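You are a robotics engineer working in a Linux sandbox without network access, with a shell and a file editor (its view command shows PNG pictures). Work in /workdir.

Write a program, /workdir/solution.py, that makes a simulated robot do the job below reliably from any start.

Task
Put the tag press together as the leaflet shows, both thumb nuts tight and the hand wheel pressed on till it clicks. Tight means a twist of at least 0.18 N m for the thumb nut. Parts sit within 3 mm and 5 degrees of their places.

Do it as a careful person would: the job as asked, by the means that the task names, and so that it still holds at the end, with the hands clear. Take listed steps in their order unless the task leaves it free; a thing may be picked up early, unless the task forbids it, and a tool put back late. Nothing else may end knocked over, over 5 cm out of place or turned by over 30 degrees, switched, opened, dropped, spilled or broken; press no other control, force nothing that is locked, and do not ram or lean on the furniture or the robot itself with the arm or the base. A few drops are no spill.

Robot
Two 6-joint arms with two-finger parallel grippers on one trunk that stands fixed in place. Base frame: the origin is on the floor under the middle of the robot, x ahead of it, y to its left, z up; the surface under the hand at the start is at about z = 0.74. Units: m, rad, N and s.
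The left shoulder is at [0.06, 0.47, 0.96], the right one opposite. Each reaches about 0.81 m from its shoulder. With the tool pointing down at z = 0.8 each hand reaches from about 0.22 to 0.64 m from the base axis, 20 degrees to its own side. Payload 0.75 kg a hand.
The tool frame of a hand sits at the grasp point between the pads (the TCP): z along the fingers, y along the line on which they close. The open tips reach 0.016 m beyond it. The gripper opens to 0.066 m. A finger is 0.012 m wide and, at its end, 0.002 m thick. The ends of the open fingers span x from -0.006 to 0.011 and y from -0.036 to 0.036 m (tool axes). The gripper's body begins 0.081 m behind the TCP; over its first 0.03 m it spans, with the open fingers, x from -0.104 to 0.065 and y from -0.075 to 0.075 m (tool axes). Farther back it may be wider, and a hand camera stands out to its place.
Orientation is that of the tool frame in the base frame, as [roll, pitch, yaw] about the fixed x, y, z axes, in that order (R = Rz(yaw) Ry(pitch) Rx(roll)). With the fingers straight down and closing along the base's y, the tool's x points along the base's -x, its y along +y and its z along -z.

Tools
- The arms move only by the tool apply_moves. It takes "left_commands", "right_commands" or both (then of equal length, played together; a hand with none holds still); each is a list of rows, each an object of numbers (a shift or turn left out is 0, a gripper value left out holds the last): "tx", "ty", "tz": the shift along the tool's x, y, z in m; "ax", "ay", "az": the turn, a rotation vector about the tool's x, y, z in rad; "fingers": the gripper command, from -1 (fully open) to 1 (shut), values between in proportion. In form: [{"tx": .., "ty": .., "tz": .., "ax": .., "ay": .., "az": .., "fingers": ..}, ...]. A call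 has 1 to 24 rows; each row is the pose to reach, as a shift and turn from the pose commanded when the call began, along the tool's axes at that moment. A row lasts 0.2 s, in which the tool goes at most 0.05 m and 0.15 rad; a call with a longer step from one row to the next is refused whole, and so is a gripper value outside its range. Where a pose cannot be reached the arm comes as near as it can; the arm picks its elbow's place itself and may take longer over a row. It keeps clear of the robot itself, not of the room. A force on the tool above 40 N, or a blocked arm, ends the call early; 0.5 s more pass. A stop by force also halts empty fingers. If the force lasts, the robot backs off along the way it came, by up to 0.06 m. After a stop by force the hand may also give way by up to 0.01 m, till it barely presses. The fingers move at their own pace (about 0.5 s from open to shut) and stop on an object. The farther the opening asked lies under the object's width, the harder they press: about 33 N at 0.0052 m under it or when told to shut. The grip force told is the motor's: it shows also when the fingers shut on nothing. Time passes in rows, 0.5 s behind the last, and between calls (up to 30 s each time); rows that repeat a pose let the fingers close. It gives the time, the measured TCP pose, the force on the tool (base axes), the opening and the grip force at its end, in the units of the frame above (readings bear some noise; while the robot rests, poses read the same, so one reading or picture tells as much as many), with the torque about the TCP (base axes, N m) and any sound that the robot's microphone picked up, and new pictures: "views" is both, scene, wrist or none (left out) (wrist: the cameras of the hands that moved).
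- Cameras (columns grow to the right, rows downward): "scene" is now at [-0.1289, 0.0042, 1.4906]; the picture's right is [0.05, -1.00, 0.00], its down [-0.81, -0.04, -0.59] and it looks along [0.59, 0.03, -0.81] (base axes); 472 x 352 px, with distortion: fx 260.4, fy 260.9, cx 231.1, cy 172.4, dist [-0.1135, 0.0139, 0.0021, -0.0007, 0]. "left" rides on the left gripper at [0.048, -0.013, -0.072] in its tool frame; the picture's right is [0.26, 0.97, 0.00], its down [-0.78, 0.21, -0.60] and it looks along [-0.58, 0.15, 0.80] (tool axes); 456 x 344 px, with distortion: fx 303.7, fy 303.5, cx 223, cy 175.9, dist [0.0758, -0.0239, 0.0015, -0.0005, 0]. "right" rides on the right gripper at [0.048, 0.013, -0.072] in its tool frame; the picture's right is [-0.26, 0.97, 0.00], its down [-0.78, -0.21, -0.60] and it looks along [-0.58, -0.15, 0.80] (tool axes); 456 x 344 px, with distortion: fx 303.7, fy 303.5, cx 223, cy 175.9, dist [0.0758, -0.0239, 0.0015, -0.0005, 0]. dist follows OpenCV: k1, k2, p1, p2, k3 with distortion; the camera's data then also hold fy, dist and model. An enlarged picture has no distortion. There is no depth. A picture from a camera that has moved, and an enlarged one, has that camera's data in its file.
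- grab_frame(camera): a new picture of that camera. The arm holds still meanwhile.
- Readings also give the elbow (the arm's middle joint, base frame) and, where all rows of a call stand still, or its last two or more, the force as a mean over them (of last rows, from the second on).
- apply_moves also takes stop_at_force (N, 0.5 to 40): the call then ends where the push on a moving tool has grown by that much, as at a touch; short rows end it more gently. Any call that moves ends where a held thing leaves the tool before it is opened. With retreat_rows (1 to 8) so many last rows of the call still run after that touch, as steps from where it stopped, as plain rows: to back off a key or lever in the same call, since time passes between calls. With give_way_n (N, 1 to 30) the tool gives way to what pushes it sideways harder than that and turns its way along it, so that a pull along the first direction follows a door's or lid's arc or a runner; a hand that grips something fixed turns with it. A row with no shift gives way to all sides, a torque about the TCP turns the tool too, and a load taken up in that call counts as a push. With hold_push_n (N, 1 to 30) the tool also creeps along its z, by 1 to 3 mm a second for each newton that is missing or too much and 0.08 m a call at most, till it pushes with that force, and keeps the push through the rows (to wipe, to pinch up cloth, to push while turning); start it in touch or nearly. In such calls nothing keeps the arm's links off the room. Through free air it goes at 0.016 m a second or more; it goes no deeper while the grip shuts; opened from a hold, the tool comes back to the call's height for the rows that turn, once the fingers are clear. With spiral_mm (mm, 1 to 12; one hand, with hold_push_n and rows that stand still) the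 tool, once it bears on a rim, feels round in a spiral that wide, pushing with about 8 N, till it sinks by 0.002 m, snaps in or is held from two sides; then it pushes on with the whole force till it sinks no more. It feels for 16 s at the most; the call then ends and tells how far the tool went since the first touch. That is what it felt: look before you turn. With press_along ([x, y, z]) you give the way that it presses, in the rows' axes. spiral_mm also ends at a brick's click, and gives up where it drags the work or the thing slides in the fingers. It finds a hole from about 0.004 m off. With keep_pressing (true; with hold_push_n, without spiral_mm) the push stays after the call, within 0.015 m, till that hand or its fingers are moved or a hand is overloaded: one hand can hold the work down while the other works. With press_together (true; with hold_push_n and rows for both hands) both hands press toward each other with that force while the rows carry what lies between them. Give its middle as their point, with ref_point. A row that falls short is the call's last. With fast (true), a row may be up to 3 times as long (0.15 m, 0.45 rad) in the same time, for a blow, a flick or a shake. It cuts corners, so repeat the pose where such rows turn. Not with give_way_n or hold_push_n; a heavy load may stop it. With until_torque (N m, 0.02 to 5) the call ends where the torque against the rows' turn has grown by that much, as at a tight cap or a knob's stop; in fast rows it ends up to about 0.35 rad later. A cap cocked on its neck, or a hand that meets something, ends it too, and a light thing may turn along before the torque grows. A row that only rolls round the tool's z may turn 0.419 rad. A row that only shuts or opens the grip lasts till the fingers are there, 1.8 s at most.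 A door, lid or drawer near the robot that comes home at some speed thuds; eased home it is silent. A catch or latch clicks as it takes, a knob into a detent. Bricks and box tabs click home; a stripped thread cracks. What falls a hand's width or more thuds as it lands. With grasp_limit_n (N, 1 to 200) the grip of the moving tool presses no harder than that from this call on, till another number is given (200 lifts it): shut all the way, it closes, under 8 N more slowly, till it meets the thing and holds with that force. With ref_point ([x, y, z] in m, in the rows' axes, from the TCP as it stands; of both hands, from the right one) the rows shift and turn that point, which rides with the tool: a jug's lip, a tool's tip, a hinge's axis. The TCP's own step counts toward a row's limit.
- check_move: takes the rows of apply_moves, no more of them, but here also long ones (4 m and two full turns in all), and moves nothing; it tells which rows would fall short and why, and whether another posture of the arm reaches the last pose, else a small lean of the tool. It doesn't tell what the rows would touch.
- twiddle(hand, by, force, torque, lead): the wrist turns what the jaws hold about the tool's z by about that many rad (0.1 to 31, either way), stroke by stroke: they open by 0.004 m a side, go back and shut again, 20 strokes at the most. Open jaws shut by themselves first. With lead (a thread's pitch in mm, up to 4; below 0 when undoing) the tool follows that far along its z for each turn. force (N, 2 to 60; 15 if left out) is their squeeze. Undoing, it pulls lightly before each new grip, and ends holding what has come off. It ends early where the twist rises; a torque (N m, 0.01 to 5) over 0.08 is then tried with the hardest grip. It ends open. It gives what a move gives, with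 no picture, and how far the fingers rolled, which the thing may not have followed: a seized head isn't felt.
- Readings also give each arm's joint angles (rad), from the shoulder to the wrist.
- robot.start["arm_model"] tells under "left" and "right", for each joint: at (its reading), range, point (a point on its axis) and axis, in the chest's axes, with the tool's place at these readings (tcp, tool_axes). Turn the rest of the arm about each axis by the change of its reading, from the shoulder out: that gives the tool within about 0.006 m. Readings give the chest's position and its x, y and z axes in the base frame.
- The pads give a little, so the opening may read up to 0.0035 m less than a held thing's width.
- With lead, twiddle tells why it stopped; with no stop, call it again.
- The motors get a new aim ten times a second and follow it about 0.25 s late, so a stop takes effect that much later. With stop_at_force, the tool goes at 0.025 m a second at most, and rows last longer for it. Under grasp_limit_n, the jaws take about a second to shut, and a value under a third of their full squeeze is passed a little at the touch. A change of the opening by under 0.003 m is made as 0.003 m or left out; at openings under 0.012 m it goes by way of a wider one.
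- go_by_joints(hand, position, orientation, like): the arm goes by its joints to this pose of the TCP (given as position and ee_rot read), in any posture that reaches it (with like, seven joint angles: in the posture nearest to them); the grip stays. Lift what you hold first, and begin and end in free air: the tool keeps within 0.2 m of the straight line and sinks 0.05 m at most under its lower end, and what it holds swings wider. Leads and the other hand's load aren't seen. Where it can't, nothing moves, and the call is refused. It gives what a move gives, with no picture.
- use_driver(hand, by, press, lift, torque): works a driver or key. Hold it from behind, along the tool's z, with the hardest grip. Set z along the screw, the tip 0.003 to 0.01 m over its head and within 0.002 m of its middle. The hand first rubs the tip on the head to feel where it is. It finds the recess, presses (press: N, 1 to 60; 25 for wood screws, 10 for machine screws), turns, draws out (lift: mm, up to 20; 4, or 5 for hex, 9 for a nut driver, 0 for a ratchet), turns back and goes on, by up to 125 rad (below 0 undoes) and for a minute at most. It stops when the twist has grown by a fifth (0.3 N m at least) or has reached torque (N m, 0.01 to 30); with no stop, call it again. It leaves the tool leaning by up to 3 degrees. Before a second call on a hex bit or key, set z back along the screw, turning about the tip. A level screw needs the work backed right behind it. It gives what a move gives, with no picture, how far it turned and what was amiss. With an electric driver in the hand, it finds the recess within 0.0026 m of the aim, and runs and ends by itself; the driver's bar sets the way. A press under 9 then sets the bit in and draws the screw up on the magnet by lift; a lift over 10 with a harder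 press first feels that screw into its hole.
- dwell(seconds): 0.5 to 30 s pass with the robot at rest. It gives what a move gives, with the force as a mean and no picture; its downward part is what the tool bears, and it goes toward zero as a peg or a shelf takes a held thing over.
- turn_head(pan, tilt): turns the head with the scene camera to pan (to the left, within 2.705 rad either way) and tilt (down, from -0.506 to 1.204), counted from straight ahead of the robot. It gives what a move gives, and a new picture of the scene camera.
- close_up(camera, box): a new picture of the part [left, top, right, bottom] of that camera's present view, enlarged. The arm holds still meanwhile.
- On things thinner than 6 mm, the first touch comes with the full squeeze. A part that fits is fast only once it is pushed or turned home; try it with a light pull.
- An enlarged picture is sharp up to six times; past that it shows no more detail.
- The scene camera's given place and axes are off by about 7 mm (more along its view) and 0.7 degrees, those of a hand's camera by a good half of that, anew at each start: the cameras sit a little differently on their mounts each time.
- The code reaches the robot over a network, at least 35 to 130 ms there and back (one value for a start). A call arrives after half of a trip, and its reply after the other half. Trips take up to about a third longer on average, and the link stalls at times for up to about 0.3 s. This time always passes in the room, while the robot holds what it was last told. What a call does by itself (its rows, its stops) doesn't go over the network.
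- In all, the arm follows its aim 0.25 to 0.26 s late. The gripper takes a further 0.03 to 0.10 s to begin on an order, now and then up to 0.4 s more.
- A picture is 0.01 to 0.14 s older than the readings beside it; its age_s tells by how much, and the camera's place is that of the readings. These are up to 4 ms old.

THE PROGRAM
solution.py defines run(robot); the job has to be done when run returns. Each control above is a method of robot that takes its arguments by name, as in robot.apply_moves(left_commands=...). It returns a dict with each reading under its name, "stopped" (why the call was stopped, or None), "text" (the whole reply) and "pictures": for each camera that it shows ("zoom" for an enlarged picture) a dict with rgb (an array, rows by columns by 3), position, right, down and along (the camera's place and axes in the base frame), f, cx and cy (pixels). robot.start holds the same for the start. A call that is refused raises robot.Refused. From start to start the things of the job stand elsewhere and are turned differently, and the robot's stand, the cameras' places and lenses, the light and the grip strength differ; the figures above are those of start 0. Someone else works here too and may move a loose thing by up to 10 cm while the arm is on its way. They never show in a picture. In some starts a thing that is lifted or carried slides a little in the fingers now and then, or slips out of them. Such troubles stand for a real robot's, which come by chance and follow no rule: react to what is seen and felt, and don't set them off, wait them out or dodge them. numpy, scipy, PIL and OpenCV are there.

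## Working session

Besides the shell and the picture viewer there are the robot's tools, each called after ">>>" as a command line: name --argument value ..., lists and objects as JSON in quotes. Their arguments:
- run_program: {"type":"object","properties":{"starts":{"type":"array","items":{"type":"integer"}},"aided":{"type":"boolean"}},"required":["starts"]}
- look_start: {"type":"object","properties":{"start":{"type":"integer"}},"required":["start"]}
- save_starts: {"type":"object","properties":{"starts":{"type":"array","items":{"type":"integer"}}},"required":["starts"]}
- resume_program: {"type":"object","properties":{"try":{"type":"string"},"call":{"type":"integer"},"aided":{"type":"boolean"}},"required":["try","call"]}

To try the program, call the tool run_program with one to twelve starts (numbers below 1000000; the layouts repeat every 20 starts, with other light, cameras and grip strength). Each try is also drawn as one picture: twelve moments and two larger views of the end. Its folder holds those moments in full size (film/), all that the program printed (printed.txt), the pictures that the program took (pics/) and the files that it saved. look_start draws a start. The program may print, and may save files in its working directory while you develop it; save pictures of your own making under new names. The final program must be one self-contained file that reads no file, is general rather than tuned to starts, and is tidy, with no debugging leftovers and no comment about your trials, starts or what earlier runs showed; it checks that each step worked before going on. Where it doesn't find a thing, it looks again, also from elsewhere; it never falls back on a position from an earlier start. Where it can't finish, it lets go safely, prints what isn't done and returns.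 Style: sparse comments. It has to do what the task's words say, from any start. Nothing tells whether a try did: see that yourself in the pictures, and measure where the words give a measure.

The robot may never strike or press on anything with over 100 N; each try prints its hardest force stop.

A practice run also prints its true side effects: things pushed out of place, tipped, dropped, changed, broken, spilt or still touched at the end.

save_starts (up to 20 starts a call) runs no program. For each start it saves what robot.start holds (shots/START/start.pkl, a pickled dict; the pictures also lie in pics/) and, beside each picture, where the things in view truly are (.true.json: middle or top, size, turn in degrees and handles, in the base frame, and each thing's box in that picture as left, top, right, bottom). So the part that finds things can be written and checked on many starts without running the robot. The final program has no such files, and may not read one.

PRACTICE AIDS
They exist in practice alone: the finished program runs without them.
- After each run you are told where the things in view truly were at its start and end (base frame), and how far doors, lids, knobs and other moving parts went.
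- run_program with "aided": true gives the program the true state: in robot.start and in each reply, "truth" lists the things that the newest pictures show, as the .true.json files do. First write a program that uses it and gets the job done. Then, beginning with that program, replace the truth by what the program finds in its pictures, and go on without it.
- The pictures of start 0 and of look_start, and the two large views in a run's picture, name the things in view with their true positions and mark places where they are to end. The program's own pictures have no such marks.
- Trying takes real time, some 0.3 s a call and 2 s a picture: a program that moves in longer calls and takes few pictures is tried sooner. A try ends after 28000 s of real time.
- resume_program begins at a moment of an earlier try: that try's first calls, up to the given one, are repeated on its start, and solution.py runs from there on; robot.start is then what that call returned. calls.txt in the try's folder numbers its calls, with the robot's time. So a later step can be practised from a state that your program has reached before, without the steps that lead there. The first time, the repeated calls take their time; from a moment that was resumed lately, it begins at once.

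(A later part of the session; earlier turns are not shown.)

```bash
cd /workdir && wc -l src/* && cat build.sh devlib.py
```

```text
  202 src/a_geom.py
   12 src/a_hooks.py
   95 src/b_view.py
  104 src/c_fit.py
  116 src/d_shapes.py
   92 src/d_zkinds.py
   61 src/e_kin.py
  193 src/f_arm.py
  138 src/g_scene.py
  152 src/h_bench.py
  135 src/i_plan.py
 1300 total
#!/bin/bash
# usage: build.sh main.py  -> solution.py = src/[a-y]_*.py + main
cd /workdir; cat src/[a-y]_*.py "$@" > solution.py; python3 -m py_compile solution.py
import glob,pickle,sys,json
for f in sorted(glob.glob('/workdir/src/[a-y]_*.py')):
    exec(compile(open(f).read(),f,'exec'),globals())
np.set_printoptions(precision=2,suppress=True,linewidth=200)
def draw(view,items,s=2,gain=1.0):
    im=cv2.resize(np.clip(view.rgb*gain,0,255).astype(np.uint8),None,fx=s,fy=s,interpolation=cv2.INTER_CUBIC)
    cols=[(0,255,0),(0,255,255),(255,255,0),(255,128,0),(255,255,255),(0,128,255)]
    for k,it in enumerate(items):
        P,uv,n=view.outline(it[0],it[1],it[2] if len(it)>2 else ())
        for q in uv: cv2.circle(im,(int(round((q[0]+.5)*s-.5)),int(round((q[1]+.5)*s-.5))),1 if s>1.6 else 0,cols[k%6],-1)
    return im
def tile(ims,cols,out='tmp/a.png'):
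    h=max(i.shape[0] for i in ims); w=max(i.shape[1] for i in ims)
    M=np.zeros((h*((len(ims)+cols-1)//cols),w*cols,3),np.uint8)
    for k,i in enumerate(ims): M[k//cols*h:][:i.shape[0],k%cols*w:][:,:i.shape[1]]=i
    cv2.imwrite(out,M[:,:,::-1])
def plot(series,w=600,h=220,title='',lines=True):
    im=np.full((h,w,3),255,np.uint8)
    X=np.concatenate([np.asarray(s[0],float) for s in series]); Y=np.concatenate([np.asarray(s[1],float) for s in series])
    x0,x1,y0,y1=X.min(),X.max()+1e-9,Y.min(),Y.max()+1e-9
    P=lambda x,y:(int(45+(x-x0)/(x1-x0)*(w-55)),int(h-18-(y-y0)/(y1-y0)*(h-30)))
    for y in np.linspace(y0,y1,5): cv2.line(im,P(x0,y),P(x1,y),(225,225,225)); cv2.putText(im,f'{y:.2f}',(0,P(x0,y)[1]+4),0,0.35,(0,0,0))
    for x in np.linspace(x0,x1,5): cv2.line(im,P(x,y0),P(x,y1),(225,225,225)); cv2.putText(im,f'{x:.2f}',(P(x,y0)[0]-18,h-4),0,0.35,(0,0,0))
    for k,s in enumerate(series):
        c=[(0,0,220),(220,0,0),(0,150,0),(200,120,0),(150,0,150),(0,150,150)][k%6]; pts=[P(a,b) for a,b in zip(s[0],s[1])]
        if lines and (len(s)<3): cv2.polylines(im,[np.array(pts)],False,c)
        for p in pts: cv2.circle(im,p,2,c,-1)
    cv2.putText(im,title,(50,12),0,0.45,(0,0,0)); return im
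def lastrun(): return sorted(glob.glob('/workdir/runs/*'))[-1]
```

```bash
cd /workdir && cat src/a_geom.py src/a_hooks.py src/b_view.py src/c_fit.py
```

```text
"""Puts the tag press together. Lengths are in mm except in the calls to the robot."""
import cv2
import numpy as np
from scipy.optimize import least_squares
from scipy.spatial import ConvexHull
from scipy.spatial.transform import Rotation

DEG = np.pi / 180
EX, EY, EZ = np.eye(3)
DOWN = np.diag([-1.0, 1.0, -1.0])


# ---------------------------------------------------------------- poses

def rot(v):
    return cv2.Rodrigues(np.asarray(v, float))[0]


def rotvec(R):
    return Rotation.from_matrix(R[:3, :3]).as_rotvec()


def pose(p=(0, 0, 0), R=None):
    T = np.eye(4)
    T[:3, 3] = p
    if R is not None:
        T[:3, :3] = R
    return T


def turn(axis, angle):
    return pose(R=rot(np.asarray(axis, float) * angle))


def raised(T, height):
    return pose((0, 0, height)) @ T


def backed(T, distance):
    """A tool pose drawn back along its fingers."""
    return T @ pose((0, 0, -distance))


def inv(T):
    return pose(-T[:3, :3].T @ T[:3, 3], T[:3, :3].T)


def apply(T, P):
    return np.asarray(P, float) @ T[:3, :3].T + T[:3, 3]


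def unit(v):
    v = np.asarray(v, float)
    return v / (np.linalg.norm(v, axis=-1, keepdims=True) + 1e-12)


def wrap(a, period=2 * np.pi):
    return (a + period / 2) % period - period / 2


def twist(T):
    return np.r_[T[:3, 3], rotvec(T)]


def screw(x):
    return pose(x[:3], rot(x[3:]))


def offset(T, base):
    """The shift and the turn, in the outer axes, that take the pose base to T."""
    return np.r_[T[:3, 3] - base[:3, 3], rotvec(T[:3, :3] @ base[:3, :3].T)]


def nudged(T, x):
    return pose(T[:3, 3] + x[:3], rot(x[3:]) @ T[:3, :3])


def yaw_of(T):
    return np.arctan2(T[1, 0], T[0, 0])


def tilt_of(T):
    return np.arccos(np.clip(T[2, 2], -1, 1))


def align(a, b):
    """The smallest rotation that takes direction a to direction b."""
    a, b = unit(a), unit(b)
    c = np.cross(a, b)
    return rot(unit(c) * np.arctan2(np.linalg.norm(c), a @ b))


# ---------------------------------------------------------------- solids

class Solid:
    """A convex polyhedron. A smooth one shows only its outline, a plain one no edges at all."""

    def __init__(self, points, kind='sharp'):
        self.points = np.asarray(points, float)
        hull = ConvexHull(self.points)
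        eq = hull.equations
        self.planes = eq[np.unique(eq.round(4), axis=0, return_index=True)[1]]
        self.faces, self.kind, self.round = hull.simplices, kind, None
        self.lines = []
        for i, (face, near) in enumerate(zip(hull.simplices, hull.neighbors)):
            for k, j in enumerate(near):
                if kind != 'plain' and j > i and eq[i, :3] @ eq[j, :3] < 0.999:
                    self.lines.append((*self.points[np.delete(face, k)], eq[i, :3], eq[j, :3]))


def box(x, y, z, kind='sharp'):
    return Solid([(a, b, c) for a in x for b in y for c in z], kind)


def circle(centre, axis, radius, n):
    """Points on a circle and the tangents there."""
    R = align(EZ, axis) if axis[2] > -0.99 else np.diag([1., -1, -1])
    a = (np.arange(n) + 0.5) * 2 * np.pi / n
    out = np.c_[np.cos(a), np.sin(a), 0 * a] @ R.T
    return np.asarray(centre, float) + radius * out, np.cross(axis, out)


def cylinder(a, b, radius, end_radius=None):
    a, b = np.asarray(a, float), np.asarray(b, float)
    radii = radius, end_radius or radius
    axis = unit(b - a)
    s = Solid(np.vstack([circle(c, axis, r, 16)[0] for c, r in zip((a, b), radii)]), 'plain')
    s.round = a, b, radii
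    return s


class Shape:
    """A union of solids, with sample points on its true edges. Rings are further round edges."""

    def __init__(self, solids, rings=(), pitch=2.0):
        self.solids, self.pitch = solids, pitch
        self.planes = np.vstack([s.planes for s in solids])
        self.first = np.cumsum([0] + [len(s.planes) for s in solids[:-1]])
        self.points = np.vstack([s.points for s in solids])
        self.low, self.high = self.points.min(0), self.points.max(0)
        rings, rows = list(rings), [np.zeros((0, 13))]
        for s in solids:
            for a, b, n1, n2 in s.lines:
                n = max(1, int(np.linalg.norm(b - a) / pitch))
                p = a + (b - a) * ((np.arange(n) + 0.5) / n)[:, None]
                smooth = s.kind == 'smooth' or n1 @ n2 > 0.85
                rows.append(np.c_[p, np.tile(np.r_[unit(b - a), n1, n2, smooth], (n, 1))])
            if s.round:
                a, b, radii = s.round
                rings += [(c, unit(b - a), r) for c, r in zip((a, b), radii)]
        rows = np.vstack(rows)
        P, D, u = rows[:, :3], rows[:, 3:6], rows[:, 6:9]
        filled = sum(self.holds(P + 0.2 * (np.cos(a) * u + np.sin(a) * np.cross(D, u))).astype(int)
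                     for a in (np.arange(16) + 0.5) * np.pi / 8)
        rows = [rows[np.where(rows[:, 12] > 0, filled <= 8, (filled != 8) & (filled < 15))]]
        for c, axis, r in rings:
            p, d = circle(c, np.asarray(axis, float), r, max(12, int(2 * np.pi * r / pitch)))
            rows.append(np.c_[p, d, np.zeros((len(p), 7))])
        self.rows = np.vstack(rows)

    def depth(self, P):
        """About how far the points lie outside the shape (below 0: inside)."""
        d = P @ self.planes[:, :3].T + self.planes[:, 3]
        return np.maximum.reduceat(d, self.first, axis=1).min(axis=1)

    def holds(self, P):
        return self.depth(P) < 0

    def hides(self, eye, P, grow=-0.15):
        """Which points are hidden from the eye by this shape."""
        n = self.planes[:, :3].astype(np.float32)
        gap = (grow - self.planes[:, 3] - self.planes[:, :3] @ eye).astype(np.float32)
        rate = (P - eye).astype(np.float32) @ n.T
        rate[rate == 0] = 1e-9
        t = gap / rate
        enter = np.maximum.reduceat(np.where(rate < 0, t, 0), self.first, axis=1)
        leave = np.minimum.reduceat(np.where(rate > 0, t, 1), self.first, axis=1)
        return (np.maximum(enter, 0) < np.minimum(leave, 1)).any(axis=1)

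    def edges(self, eye):
        """The edge and outline samples that the shape itself doesn't hide from the eye."""
        rows = self.rows
        facing = [((eye - rows[:, :3]) * rows[:, k:k + 3]).sum(1) for k in (6, 9)]
        rows = rows[(rows[:, 12] == 0) | (facing[0] * facing[1] < 0)]
        P, D = [rows[:, :3]], [rows[:, 3:6]]
        for s in self.solids:
            if s.round:
                a, b, (ra, rb) = s.round
                axis = unit(b - a)
                off = (eye - a) - axis * ((eye - a) @ axis)
                c = ra / (np.linalg.norm(off) + 1e-9)
                if c < 0.9:
                    n = max(1, int(np.linalg.norm(b - a) / self.pitch))
                    k = ((np.arange(n) + 0.5) / n)[:, None]
                    for sign in (-1, 1):
                        out = c * unit(off) + sign * np.sqrt(1 - c * c) * np.cross(axis, unit(off))
                        p, q = a + ra * out, b + rb * out
                        P.append(p + (q - p) * k)
                        D.append(np.tile(unit(q - p), (n, 1)))
        P, D = np.vstack(P), np.vstack(D)
        seen = ~self.hides(eye, P)
        return P[seen], D[seen]
import pickle, time  #dev
LOG = []  #dev
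def note(*a):  #dev
    with open('notes.txt', 'a') as f: f.write(' '.join(np.array2string(x, precision=2, suppress_small=True, max_line_width=200) if isinstance(x, np.ndarray) else f'{x:.2f}' if isinstance(x, (float, np.floating)) else str(x) for x in a) + '\n')  #dev
def tw(T): return twist(T) * [1, 1, 1, 1 / DEG, 1 / DEG, 1 / DEG]  #dev
def snap(tag, view, cam, items, text=''):  #dev
    im = cv2.resize((255 * (view.rgb / 255.) ** 0.7).astype(np.uint8), None, fx=1.5, fy=1.5, interpolation=cv2.INTER_CUBIC)  #dev
    for k, it in enumerate(items):  #dev
        b = inv(cam); P, uv, n = view.outline(it[0], b @ it[1], [(s, b @ U, g) for s, U, g in (it[2] if len(it) > 2 else ())])  #dev
        for q in uv: cv2.circle(im, (int(round((q[0] + .5) * 1.5 - .5)), int(round((q[1] + .5) * 1.5 - .5))), 0, [(0, 255, 0), (0, 255, 255), (255, 255, 0), (255, 128, 0), (255, 255, 255), (0, 128, 255)][k % 6], -1)  #dev
    n = len(LOG); LOG.append(tag); cv2.putText(im, f'{n} {tag} {text}', (4, 16), 0, 0.5, (255, 255, 0))  #dev
    cv2.imwrite(f's{n:03d}_{tag}.jpg', im[:, :, ::-1], [cv2.IMWRITE_JPEG_QUALITY, 92]); note(f'  [s{n:03d}_{tag}]', text)  #dev


# ---------------------------------------------------------------- pictures

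class View:
    """One picture. Poses that go with it are in the camera's axes: right, down, along."""

    def __init__(self, pic):
        self.rgb = np.asarray(pic['rgb'])[..., :3].astype(np.uint8)
        self.h, self.w = self.rgb.shape[:2]
        self.f = np.array([pic['f'], pic.get('fy', pic['f'])], float)
        self.c = np.array([pic['cx'], pic['cy']], float)
        self.dist = np.asarray(pic.get('dist', np.zeros(5)), float)
        R = Rotation.from_matrix(np.array([pic['right'], pic['down'], pic['along']]).T).as_matrix()
        self.told = pose(1000 * np.asarray(pic['position'], float), R)
        smooth = cv2.GaussianBlur(self.rgb.astype(np.float32), (0, 0), 0.7)
        log = np.log(smooth + 12)
        r, g, b = np.moveaxis(log, 2, 0)
        self.tone = np.dstack([(r + g + b) / 3, 1.2 * (r - g), 1.2 * (g - b)]).astype(np.float32)
        self._maps = {}

    def project(self, P):
        z = np.maximum(P[..., 2], 1.0)
        x, y = P[..., 0] / z, P[..., 1] / z
        k1, k2, p1, p2, k3 = self.dist
        r2 = np.minimum(x * x + y * y, 2.0)
        k = 1 + r2 * (k1 + r2 * (k2 + r2 * k3))
        return np.stack([x * k + 2 * p1 * x * y + p2 * (r2 + 2 * x * x),
                         y * k + p1 * (r2 + 2 * y * y) + 2 * p2 * x * y], -1) * self.f + self.c

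    def rays(self, uv):
        K = np.array([[self.f[0], 0, self.c[0]], [0, self.f[1], self.c[1]], [0, 0, 1]])
        xy = cv2.undistortPoints(np.asarray(uv, float).reshape(-1, 1, 2), K, self.dist)[:, 0]
        return np.c_[xy, np.ones(len(xy))]

    def inside(self, uv, margin=3):
        return ((uv >= margin) & (uv <= [self.w - 1 - margin, self.h - 1 - margin])).all(-1)

    def sample(self, image, uv):
        uv = uv.astype(np.float32)
        return cv2.remap(image, uv[..., 0], uv[..., 1], cv2.INTER_LINEAR, borderMode=cv2.BORDER_REPLICATE)

    def widened(self, blur):
        """Edge strength from 0 to 1 for eight directions of the normal, spread over blur pixels."""
        if blur not in self._maps:
            gx = cv2.Sobel(self.tone, cv2.CV_32F, 1, 0, scale=0.125)
            gy = cv2.Sobel(self.tone, cv2.CV_32F, 0, 1, scale=0.125)
            disc = cv2.getStructuringElement(cv2.MORPH_ELLIPSE, (2 * blur + 1, 2 * blur + 1))
            maps = []
            for a in np.arange(8) * np.pi / 8:
                c, s = float(np.cos(a)), float(np.sin(a))
                across, along = np.linalg.norm(gx * c + gy * s, axis=2), np.linalg.norm(gy * c - gx * s, axis=2)
                e = cv2.GaussianBlur(np.maximum(across - 1.5 * along, 0), (0, 0), 0.8)
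                e = cv2.GaussianBlur(cv2.dilate(e / (e + 0.02), disc), (0, 0), blur / 2)
                maps.append(np.pad(e, 1, constant_values=0.2))
            self._maps[blur] = np.array(maps)
        return self._maps[blur]

    def outline(self, shape, T, others=()):
        """Visible edge samples of a shape at pose T: model points, pixels and unit normals."""
        P, D = shape.edges(inv(T)[:3, 3])
        C = apply(T, P)
        uv = self.project(C)
        keep = (C[:, 2] > 15) & self.inside(uv)
        for other, U, grow in others:
            if keep.any():
                back = inv(U)
                keep[keep] = ~other.hides(back[:3, 3], apply(back, C[keep]), grow)
        P, D, C, uv = P[keep], D[keep], C[keep], uv[keep]
        d = self.project(C + 0.5 * D @ T[:3, :3].T) - uv
        size = np.linalg.norm(d, axis=1)
        keep = size * C[:, 2] / self.f[0] > 0.15
        return P[keep], uv[keep], (d / (size[:, None] + 1e-9))[keep][:, ::-1] * [1, -1]

    def find_edges(self, uv, normal, reach):
        """Offsets and strengths of the three strongest edges along each normal."""
        s = np.arange(-reach - 2, reach + 3)
        line = uv[:, None] + normal[:, None] * s[None, :, None]
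        side = (normal[:, ::-1] * [1, -1])[:, None]
        tone = sum(self.sample(self.tone, line + k * side) for k in (-1.5, 0, 1.5)) / 3
        g = np.linalg.norm(tone[:, 2:] - tone[:, :-2], axis=2) / 2
        a, b, c = g[:, :-2], g[:, 1:-1], g[:, 2:]
        peak = np.where((b >= a) & (b > c), b, 0)
        offset = s[2:-2] + 0.5 * (a - c) / np.minimum(a - 2 * b + c, -1e-9)
        best = np.argsort(-peak, axis=1)[:, :3]
        return np.take_along_axis(offset, best, 1), np.take_along_axis(peak, best, 1)

    def cover(self, shape, T):
        """The pixels that a shape covers."""
        mask = np.zeros((self.h, self.w), np.uint8)
        for s in shape.solids:
            C = apply(T, s.points)
            if C[:, 2].min() > 5:
                cv2.fillConvexPoly(mask, cv2.convexHull(np.round(self.project(C) * 4).astype(np.int32)), 1, shift=2)
        return mask > 0


# ---------------------------------------------------------------- fitting shapes to pictures

class Fit:
    def __init__(self, T, score=0.0, count=0, info=None):
        self.T, self.score, self.count, self.info = T, score, count, info


def spread(shift, angle):
    """The information matrix of a guess with these standard deviations (mm, degrees), one or three each."""
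    return np.diag(1 / np.r_[np.ones(3) * shift, np.ones(3) * angle * DEG] ** 2)


def edge_rows(view, cam, T, P, normal):
    """Pixels of the points, and how they move along their normals as the pose T is nudged."""
    C = apply(inv(cam) @ T, P)
    z = np.maximum(C[:, 2], 1)
    n = normal * view.f
    g = np.c_[n / z[:, None], -(n * C[:, :2]).sum(1) / z ** 2] @ cam[:3, :3].T
    return view.project(C), np.c_[g, np.cross(P @ T[:3, :3].T, g)]


def refine(shots, shape, T, prior, guess=None, reaches=(6, 3, 2)):
    """Fits a shape's pose to the edges in several pictures, each as (view, its pose, occluders)."""
    guess = T if guess is None else guess
    H, score, count = 0 * prior, 0.0, 0
    for reach in reaches:
        found = []
        for view, cam, others in shots:
            back = inv(cam)
            P, uv, normal = view.outline(shape, back @ T, [(s, back @ U, g) for s, U, g in others])
            if len(P):
                found.append((view, cam, P, uv, normal) + view.find_edges(uv, normal, reach + 1))
        count = sum(len(f[2]) for f in found)
        if count < 8:
            return Fit(T, 0.0, count, 0 * prior)
        for width in np.geomspace(reach + 1, max(reach / 2, 1.3), 4):
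            H, b, score = 0 * prior, -prior @ offset(T, guess), 0.0
            for view, cam, P, uv, normal, shifts, strength in found:
                now, J = edge_rows(view, cam, T, P, normal)
                gap = shifts - ((now - uv) * normal).sum(1)[:, None]
                weight = strength / (strength + 0.02) * np.maximum(1 - (gap / width) ** 2, 0) ** 2
                weight[strength < 0.008] = 0
                k = np.arange(len(P)), weight.argmax(1)
                w = weight[k] * min(1.0, 60 / len(P) + 0.1)
                H = H + (J.T * w) @ J / (width / 2) ** 2
                b = b + (J.T * w) @ gap[k] / (width / 2) ** 2
                score += weight[k].sum()
            T = nudged(T, np.linalg.solve(H + prior, b))
    return Fit(T, score / count, count, H)


def best_shifts(view, uv, normal, reach, blur):
    """Scores every shift of an outline by up to reach pixels. Returns the scores and the step."""
    step = max(1, int(blur))
    maps = view.widened(blur)
    bins = np.round(np.arctan2(normal[:, 1], normal[:, 0]) / (np.pi / 8)).astype(int) % 8
    s = np.arange(-(reach // step), reach // step + 1) * step
    x = np.clip(np.round(uv[:, 0]).astype(int)[:, None] + s + 1, 0, view.w + 1)
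    y = np.clip(np.round(uv[:, 1]).astype(int)[:, None] + s + 1, 0, view.h + 1)
    return maps[bins[:, None, None], y[:, :, None], x[:, None, :]].mean(0), s


def peaks(score, count, apart=2):
    """Rows and columns of the highest local peaks."""
    score = np.where(score >= cv2.dilate(score, np.ones((3, 3), np.uint8)), score, -1)
    found = []
    while len(found) < count and score.max() > 0:
        row, col = np.unravel_index(score.argmax(), score.shape)
        score[max(row - apart, 0):row + apart + 1, max(col - apart, 0):col + apart + 1] = -1
        found.append((row, col))
    return found


def search(shot, shape, guesses, reach, prior, keep=4, blur=2):
    """Slides each guessed pose over the picture, and refines the best matches."""
    view, cam, others = shot
    back = inv(cam)
    others = [(s, back @ U, g) for s, U, g in others]
    starts = []
    for T in guesses:
        P, uv, normal = view.outline(shape, back @ T, others)
        if len(P) < 12:
            continue
        every = max(1, len(P) // 200)
        score, s = best_shifts(view, uv[::every], normal[::every], reach, blur)
        depth = np.median(apply(back @ T, P)[:, 2])
        for r, c in peaks(score, 3):
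            shift = cam[:3, :3] @ np.r_[[s[c], s[r]] / view.f * depth, 0]
            starts.append((score[r, c], pose(shift) @ T, T))
    starts.sort(key=lambda e: -e[0])
    fits = [refine([shot], shape, T, prior, guess, (3 * blur, 4, 2)) for _, T, guess in starts[:keep]]
    return sorted(fits, key=lambda f: -f.score) or [Fit(guesses[0], info=0 * prior)]


def on_level(view, cam, pixel, height):
    """The point at this height that a pixel shows."""
    ray = cam[:3, :3] @ view.rays(pixel)[0]
    return cam[:3, 3] + ray * (height - cam[2, 3]) / min(ray[2], -0.05)


def likeness(tone, colour):
    return np.exp(-0.5 * (((tone - colour[0]) / colour[1]) ** 2).sum(-1))
```

```bash
cd /workdir && cat src/d_shapes.py src/d_zkinds.py src/e_kin.py
```

```text
# ---------------------------------------------------------------- the things, as drawn in the leaflet

SIDES = (-1, 1)
TABLE_HEIGHT, BOARD_THICKNESS = 740.0, 6.0
POST_TOP, STUD_TOP, STUD = 100.0, 121.5, np.array([20.0, -43.0])
SILL, REST, SHAFT = 23.8, 52.7, 4.9


def frame_shape():
    arc = np.arange(4) * np.pi / 6
    solids = [Solid([(i * (82.8 + 1.8 * np.cos(u) * np.cos(v)), j * (59.8 + 1.8 * np.cos(u) * np.sin(v)),
                      6 + k * (4.2 + 1.8 * np.sin(u)))
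                     for i in SIDES for j in SIDES for k in SIDES for u in arc for v in arc[::3]], 'smooth')]
    for j in SIDES:
        x, y = j * STUD
        solids += [box((-12.3, 12.3), (36 * j, 50 * j), (12, SILL)),
                   cylinder((x, y, POST_TOP), (x, y, STUD_TOP - 0.8), 3.8),
                   cylinder((x, y, STUD_TOP - 0.8), (x, y, STUD_TOP), 3.8, 3.0)]
        for i in SIDES:
            solids += [Solid([(i * x, j * y, z) for x in (12.3, 28) for y in (36, 50) for z in (12, 98.1)]
                             + [(i * x, j * y, POST_TOP) for x in (13.7, 28) for y in (37.4, 48.6)]),
                       box((34.2 * i, 81.5 * i), (20.2 * j, 33.2 * j), (12, REST)),
                       box((62 * i, 81.5 * i), (29.4 * j, 33.2 * j), (REST, 55.6))]
    return Shape(solids, pitch=2.5)


def flanges(z):
    return [box((12 * i, 16 * i), (7.3 * j, 10.2 * j), z) for i in SIDES for j in SIDES]


def bearing_shape():
    prongs = [Solid([(i * x, y, z) for x in (5.2, 12) for y in (-10.2, 10.2) for z in (-26, 23.8)]
                    + [(i * x, y, 26) for x in (7.4, 12) for y in (-10.2, 10.2)]) for i in SIDES]
    return Shape(prongs + flanges((-26, 26)) + [box((-5.2, 5.2), (-10.2, 10.2), (-26, -16))], pitch=1.5)


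def roller_shape(reach):
    return Shape([cylinder((0, -30, 0), (0, 30, 0), 14), cylinder((0, -reach, 0), (0, -30, 0), SHAFT),
                  cylinder((0, 30, 0), (0, 57, 0), SHAFT)], pitch=1.5)


def nut_shape():
    body = Solid([(14 * np.cos(a), 14 * np.sin(a), z) for a in np.arange(12) * np.pi / 6 for z in (-4, 8)])
    return Shape([body, cylinder((0, 0, -8), (0, 0, -4), 8)], [((0, 0, 8 * k), EZ, 4.3) for k in SIDES], pitch=1)


def wheel_shape():
    return Shape([cylinder((0, 0, -22), (0, 0, -6), 10), cylinder((0, 0, -6), (0, 0, 4.2), 27),
                  cylinder((0, 0, 4.2), (0, 0, 6), 27, 25.2)], [((0, 0, 6), EZ, 20)], pitch=1.5)


def plate_shape(x, y, holes=()):
    return Shape([box((-x, x), (-y, y), (-4, 4))], [((*c, 4), EZ, 4.7) for c in holes], pitch=2)


FRAME = frame_shape()
BOARD_HALF, BOARD_MIDDLE = np.array([145.0, 280.0]), np.array([-10.0, 0.0])
BOARD = Shape([box(*(BOARD_MIDDLE + np.outer(SIDES, BOARD_HALF)).T, (-BOARD_THICKNESS, 0))], pitch=5)
WORK_AREA = Shape([box((-400, 165), (-700, 700), (-BOARD_THICKNESS, 0), 'plain')])
WORLD = np.eye(4)
LEVELS = -BOARD_THICKNESS, 0, 12, REST + 8, POST_TOP + 8
LEAFLET_FOOT, LEAFLET_LEAN = 154.0, 0.36


# ---------------------------------------------------------------- the hand

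PAD = np.array([2.9, 0.0, 8.0])
FULL_OPENING = 66.0


def finger_tip(side, width, kind):
    return Solid([(x, side * (width / 2 + 0.2 + y), 16 - 40 * d) for d in (0, 1)
                  for x in (-2.1 - 13.1 * d, 7.9 + 10.7 * d) for y in (3.2 * d, 1.1 + 12.6 * d)], kind)


def finger_tips(width):
    shape = Shape([finger_tip(j, width, 'smooth') for j in SIDES], pitch=0.8)
    shape.rows = shape.rows[shape.rows[:, 2] > -4]
    return shape


def finger_solids(width):
    solids = []
    for j in SIDES:
        w = width / 2
        solids += [finger_tip(j, width, 'plain'),
                   Solid([(x, j * (w + y), -24) for x in (-15.2, 18.6) for y in (3.2, 17)]
                         + [(x, j * (w + y), -36) for x in (-19.5, 22) for y in (4.2, 23)]
                         + [(x, j * (w + y), -54) for x in (-26, 24) for y in (5.6, 27)], 'plain'),
                   Solid([(x, j * (w + y), z) for y in (5, 26.5)
                          for x, z in ((20, -33), (29, -39), (32.5, -46), (31, -53), (20, -58))], 'plain'),
                   box((-19, 25), (j * (w + 5.6), j * (w + 27)), (-80, -54), 'plain')]
    return solids


def palm_solids(camera):
    x, y, z = camera
    return [box((-21, 27), (-76, 76), (-110, -79), 'plain'), box((-30, 35), (-45, 45), (-110, -88), 'plain'),
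            box((20, x + 15), (y - 12, y + 12), (z - 17, z + 7), 'plain'),
            box((-106, -30), (-24, 24), (-145, -96), 'plain'), box((-32, 32), (-28, 28), (-215, -110), 'plain')]


def surface_points(solids, pitch):
    """Points on the solids' faces, about pitch apart."""
    out = []
    for s in solids:
        for a, b, c in s.points[s.faces]:
            n = int(max(np.linalg.norm(b - a), np.linalg.norm(c - a), np.linalg.norm(c - b)) / pitch * 2) + 1
            u, v = np.meshgrid(np.arange(n + 1), np.arange(n + 1))
            keep = u + v <= n
            out.append(a + np.outer(u[keep] / n, b - a) + np.outer(v[keep] / n, c - a))
    P = np.vstack(out)
    P = P[np.unique(np.round(P / pitch), axis=0, return_index=True)[1]]
    return np.vstack([P] + [s.points for s in solids])


# ---------------------------------------------------------------- kinds of parts

class Grip:
    """The tool's pose in a part's axes: pads at centre, closing along across, fingers along toward."""

    def __init__(self, centre, across, toward, width, cost=0.0):
        across, toward = unit(across), unit(toward)
        self.T = pose(centre, np.c_[np.cross(across, toward), across, toward]) @ pose(-PAD)
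        self.width, self.cost = width, cost


def grips(centres, across, toward, width, tilts):
    """Grips at each (centre, cost), tilted about the closing line, with the hand either way round."""
    return [Grip(c, way * np.asarray(across), rot(np.asarray(across) * tilt * DEG) @ toward, width, cost)
            for c, cost in centres for tilt in tilts for way in SIDES]


def turns(axis, count):
    return [turn(axis, 2 * np.pi * k / count) for k in range(count)]


class Kind:
    """A kind of part. Its twins are the turns that change nothing, its lies the ways it can rest on a top.

    It goes into a seat along way, past rims that begin so many mm short of the seat.
    """

    def __init__(self, name, shape, colour, twins, lies, grips, seats, rims, way=-EZ, lift=0.0):
        self.name, self.shape, self.grips, self.lift = name, shape, grips, lift
        self.seats, self.rims, self.way = seats, rims, way
        self.colour, self.twins = np.array(colour), np.array(twins)
        self.lies = [pose((0, 0, -apply(T, shape.points)[:, 2].min())) @ T for T in lies]
        self.radius = np.linalg.norm(shape.points, axis=1).max()
        self.points = surface_points(shape.solids, 4)
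        self.tools = self.twins[None] @ np.array([g.T for g in grips])[:, None]

    def yaws(self, lie, step):
        """Turns about the vertical that give different looks."""
        turned = lie @ self.twins @ inv(lie)
        return np.arange(0, 2 * np.pi / (turned[:, 2, 2] > 0.999).sum() - 1e-6, step * DEG)

    def levelled(self, T):
        """The nearest pose that lies flat (on a top at height 0), and the angle to it."""
        ups = np.array([(lie @ self.twins)[:, 2, :3] for lie in self.lies])
        i, j = np.unravel_index((ups @ T[2, :3]).argmax(), ups.shape[:2])
        up = T[:3, :3] @ ups[i, j]
        return pose((*T[:2, 3], self.lies[i][2, 3]), align(up, EZ) @ T[:3, :3]), np.arccos(min(up[2], 1))


class Part:
    def __init__(self, kind, T):
        self.kind, self.T, self.seat = kind, T, None


UPRIGHT, ON_SIDE, ON_END, UPSIDE_DOWN = np.eye(4), turn(EX, np.pi / 2), turn(EY, np.pi / 2), turn(EX, np.pi)
HALF_TURN = turns(EZ, 2)
TILTS = range(-60, 61, 5)
ROLLER_GRIPS = [((0, y, 0), abs(y) / 40) for y in (-20, -10, 0, 10, 20)]
GREY, STEEL = ((-0.23, -0.08, -0.11), (0.35, 0.05, 0.05)), ((-0.28, -0.09, -0.15), (0.45, 0.08, 0.09))
BLACK, BRASS = ((-0.78, -0.08, -0.19), (0.22, 0.07, 0.08)), ((-0.36, 0.13, 0.38), (0.35, 0.08, 0.15))
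PINK, RED = ((-0.3, 0.53, -0.33), (0.35, 0.14, 0.08)), ((-0.43, 0.9, -0.31), (0.35, 0.2, 0.1))
TEAL = (-0.05, -0.37, -0.11), (0.3, 0.1, 0.07)

BEARING = Kind('forked bearing', bearing_shape(), GREY, HALF_TURN, [UPRIGHT, ON_SIDE, ON_END, UPSIDE_DOWN],
               grips([((10, 0, 16), 0), ((-10, 0, 16), 0)], EY, -EZ, 20.4, TILTS)
               + grips([((9, 0, -12), 1)], EY, -EX, 20.4, TILTS)
               + grips([((0, 7, 12), 1.5), ((0, 7, -12), 1.5)], EX, -EY, 32, TILTS),
               [pose((0, 43 * j, SILL + 26)) for j in SIDES], [POST_TOP - SILL])
BLACK_ROLLER = Kind('black roller', roller_shape(57), BLACK, [a @ b for a in turns(EY, 36) for b in HALF_TURN], [UPRIGHT],
                    grips(ROLLER_GRIPS, EX, -EZ, 28, range(0, 56, 5)), [pose((0, 0, SILL + 10 + SHAFT))], [66, 50, 42])
BED = Kind('bed plate', plate_shape(78, 29), TEAL, HALF_TURN, [UPRIGHT],
           grips([((x, 0, 6), (-x - 35) / 30) for x in (-35, -45, -55)], EY, -EZ, 58, TILTS),
           [pose((0, 0, REST + 4))], [48, 23, 3], lift=10)
STEEL_ROLLER = Kind('steel roller', roller_shape(78), STEEL, turns(EY, 36), [UPRIGHT],
                    grips(ROLLER_GRIPS, EX, -EZ, 28, range(-55, 56, 5)), [pose((0, 0, REST + 22))], [30, 15, 6])
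BLOCK = Kind('brass block', Shape([box((-12, 12), (-10.2, 10.2), (-9.5, 9.5))] + flanges((-9.5, 9.5)), pitch=1), BRASS,
             [a @ b for a in HALF_TURN for b in turns(EX, 2)], [UPRIGHT, ON_SIDE, ON_END],
             grips([((0, 0, 4), 0), ((0, 0, 7.5), 0.4), ((-7, 0, 6), 0.5)], EY, -EZ, 20.4, TILTS)
             + grips([((6, 0, 0), 1)], EY, -EX, 20.4, range(0, 31, 5))
             + grips([((0, 7, 3), 1), ((0, 7, -3), 1)], EX, -EY, 32, range(0, 56, 5)),
             [pose((0, 43 * j, REST + 22 + SHAFT + 9.5)) for j in SIDES], [20.4])
BRIDGE = Kind('bridge', plate_shape(28, 52, [STUD, -STUD]), PINK, HALF_TURN, [UPRIGHT],
              grips([((0, 0, 2), 0), ((0, -12, 2), 0.2), ((0, -24, 2), 0.6)], EX, -EZ, 56, TILTS),
              [pose((0, 0, POST_TOP + 4))], [STUD_TOP - POST_TOP], lift=10)
NUT = Kind('thumb nut', nut_shape(), BLACK, turns(EZ, 12), [UPRIGHT, ON_SIDE, UPSIDE_DOWN],
           grips([((0, 0, 4), 0)], rot(EZ * 15 * DEG) @ EY, -EZ, 27, range(0, 51, 5)),
           [pose((*(j * STUD), POST_TOP + 16)) for j in SIDES], [STUD_TOP - POST_TOP - 8])
WHEEL = Kind('hand wheel', wheel_shape(), RED, turns(EZ, 24), [UPRIGHT, turn(EX, 45 * DEG), UPSIDE_DOWN],
             grips([((0, 0, 0), 0)], EY, -EZ, 54, range(0, 91, 5)), [pose((0, -86, REST + 22)) @ turn(EX, np.pi / 2)], [14], EY)
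KINDS = BEARING, BLACK_ROLLER, BED, STEEL_ROLLER, BLOCK, BRIDGE, NUT, WHEEL


# ---------------------------------------------------------------- kinematics

def spin(axis, angles):
    """Rotations about one axis by many angles."""
    K = np.cross(np.eye(3), axis)
    a = np.asarray(angles, float)[..., None, None]
    return np.eye(3) + np.sin(a) * K + (1 - np.cos(a)) * (K @ K)


def angle_about(axis, a, b):
    return np.arctan2(np.cross(a, b) @ axis, (a * b).sum(-1) - (a @ axis) * (b @ axis))


class Chain:
    """Forward and inverse kinematics of one arm, from the model that the robot gives."""
    JOINTS = [0, 1, 3, 4, 5, 6]

    def __init__(self, model, chest):
        given = {key: np.array(model[key], float)[self.JOINTS] for key in ('range', 'point', 'axis', 'at')}
        self.limits = given['range']
        self.points = apply(chest, 1000 * given['point'])
        self.axes = unit(given['axis']) @ chest[:3, :3].T
        axes = Rotation.from_matrix(np.array(model['tool_axes']).T).as_matrix()
        self.tool = chest @ pose(1000 * np.array(model['tcp']), axes)
        self.tool, self.points, self.axes = self.frames(-given['at'])
        self.shoulder, elbow, wrist = self.points[[1, 2, 4]]
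        self.wrist = apply(inv(self.tool), wrist)
        self.upper, self.fore = elbow - self.shoulder, wrist - elbow
        self.length = np.linalg.norm(self.upper) + np.linalg.norm(self.fore)

    def frames(self, q):
        """The tool's pose, and each joint's point and axis."""
        T, points, axes = np.eye(4), [], []
        for p, a, angle in zip(self.points, self.axes, q):
            points.append(apply(T, p))
            axes.append(T[:3, :3] @ a)
            R = rot(a * angle)
            T = T @ pose(p - R @ p, R)
        return T @ self.tool, np.array(points), np.array(axes)

    def forward(self, q):
        return self.frames(q)[0]

    def inverse(self, T):
        """Joint angles (elbow up, wrist bent down) for one pose or many, and the reach left over."""
        A = self.axes
        w = T[..., :3, :3] @ self.wrist + T[..., :3, 3] - self.shoulder
        stretch = np.linalg.norm(w, axis=-1)
        a, b = np.linalg.norm(self.upper), np.linalg.norm(self.fore)
        q0 = angle_about(A[0], np.cross(A[1], EZ), w)
        q2 = np.arccos(np.clip((stretch ** 2 - a * a - b * b) / (2 * a * b), -1, 1))
        q2 = q2 - angle_about(A[2], self.upper, self.fore)
        R = spin(A[0], q0)
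        q1 = angle_about(A[1], self.upper + spin(A[2], q2) @ self.fore, (w[..., None, :] @ R)[..., 0, :])
        R = np.swapaxes(R @ spin(A[1], q1) @ spin(A[2], q2), -1, -2) @ T[..., :3, :3] @ self.tool[:3, :3].T
        q4 = np.arccos(np.clip((R @ A[5]) @ A[5], -1, 1))
        q3 = angle_about(A[3], spin(A[4], q4) @ A[5], R @ A[5])
        R = np.swapaxes(spin(A[3], q3) @ spin(A[4], q4), -1, -2) @ R
        return np.stack([q0, q1, q2, q3, q4, angle_about(A[5], A[4], R @ A[4])], -1), self.length - stretch
```

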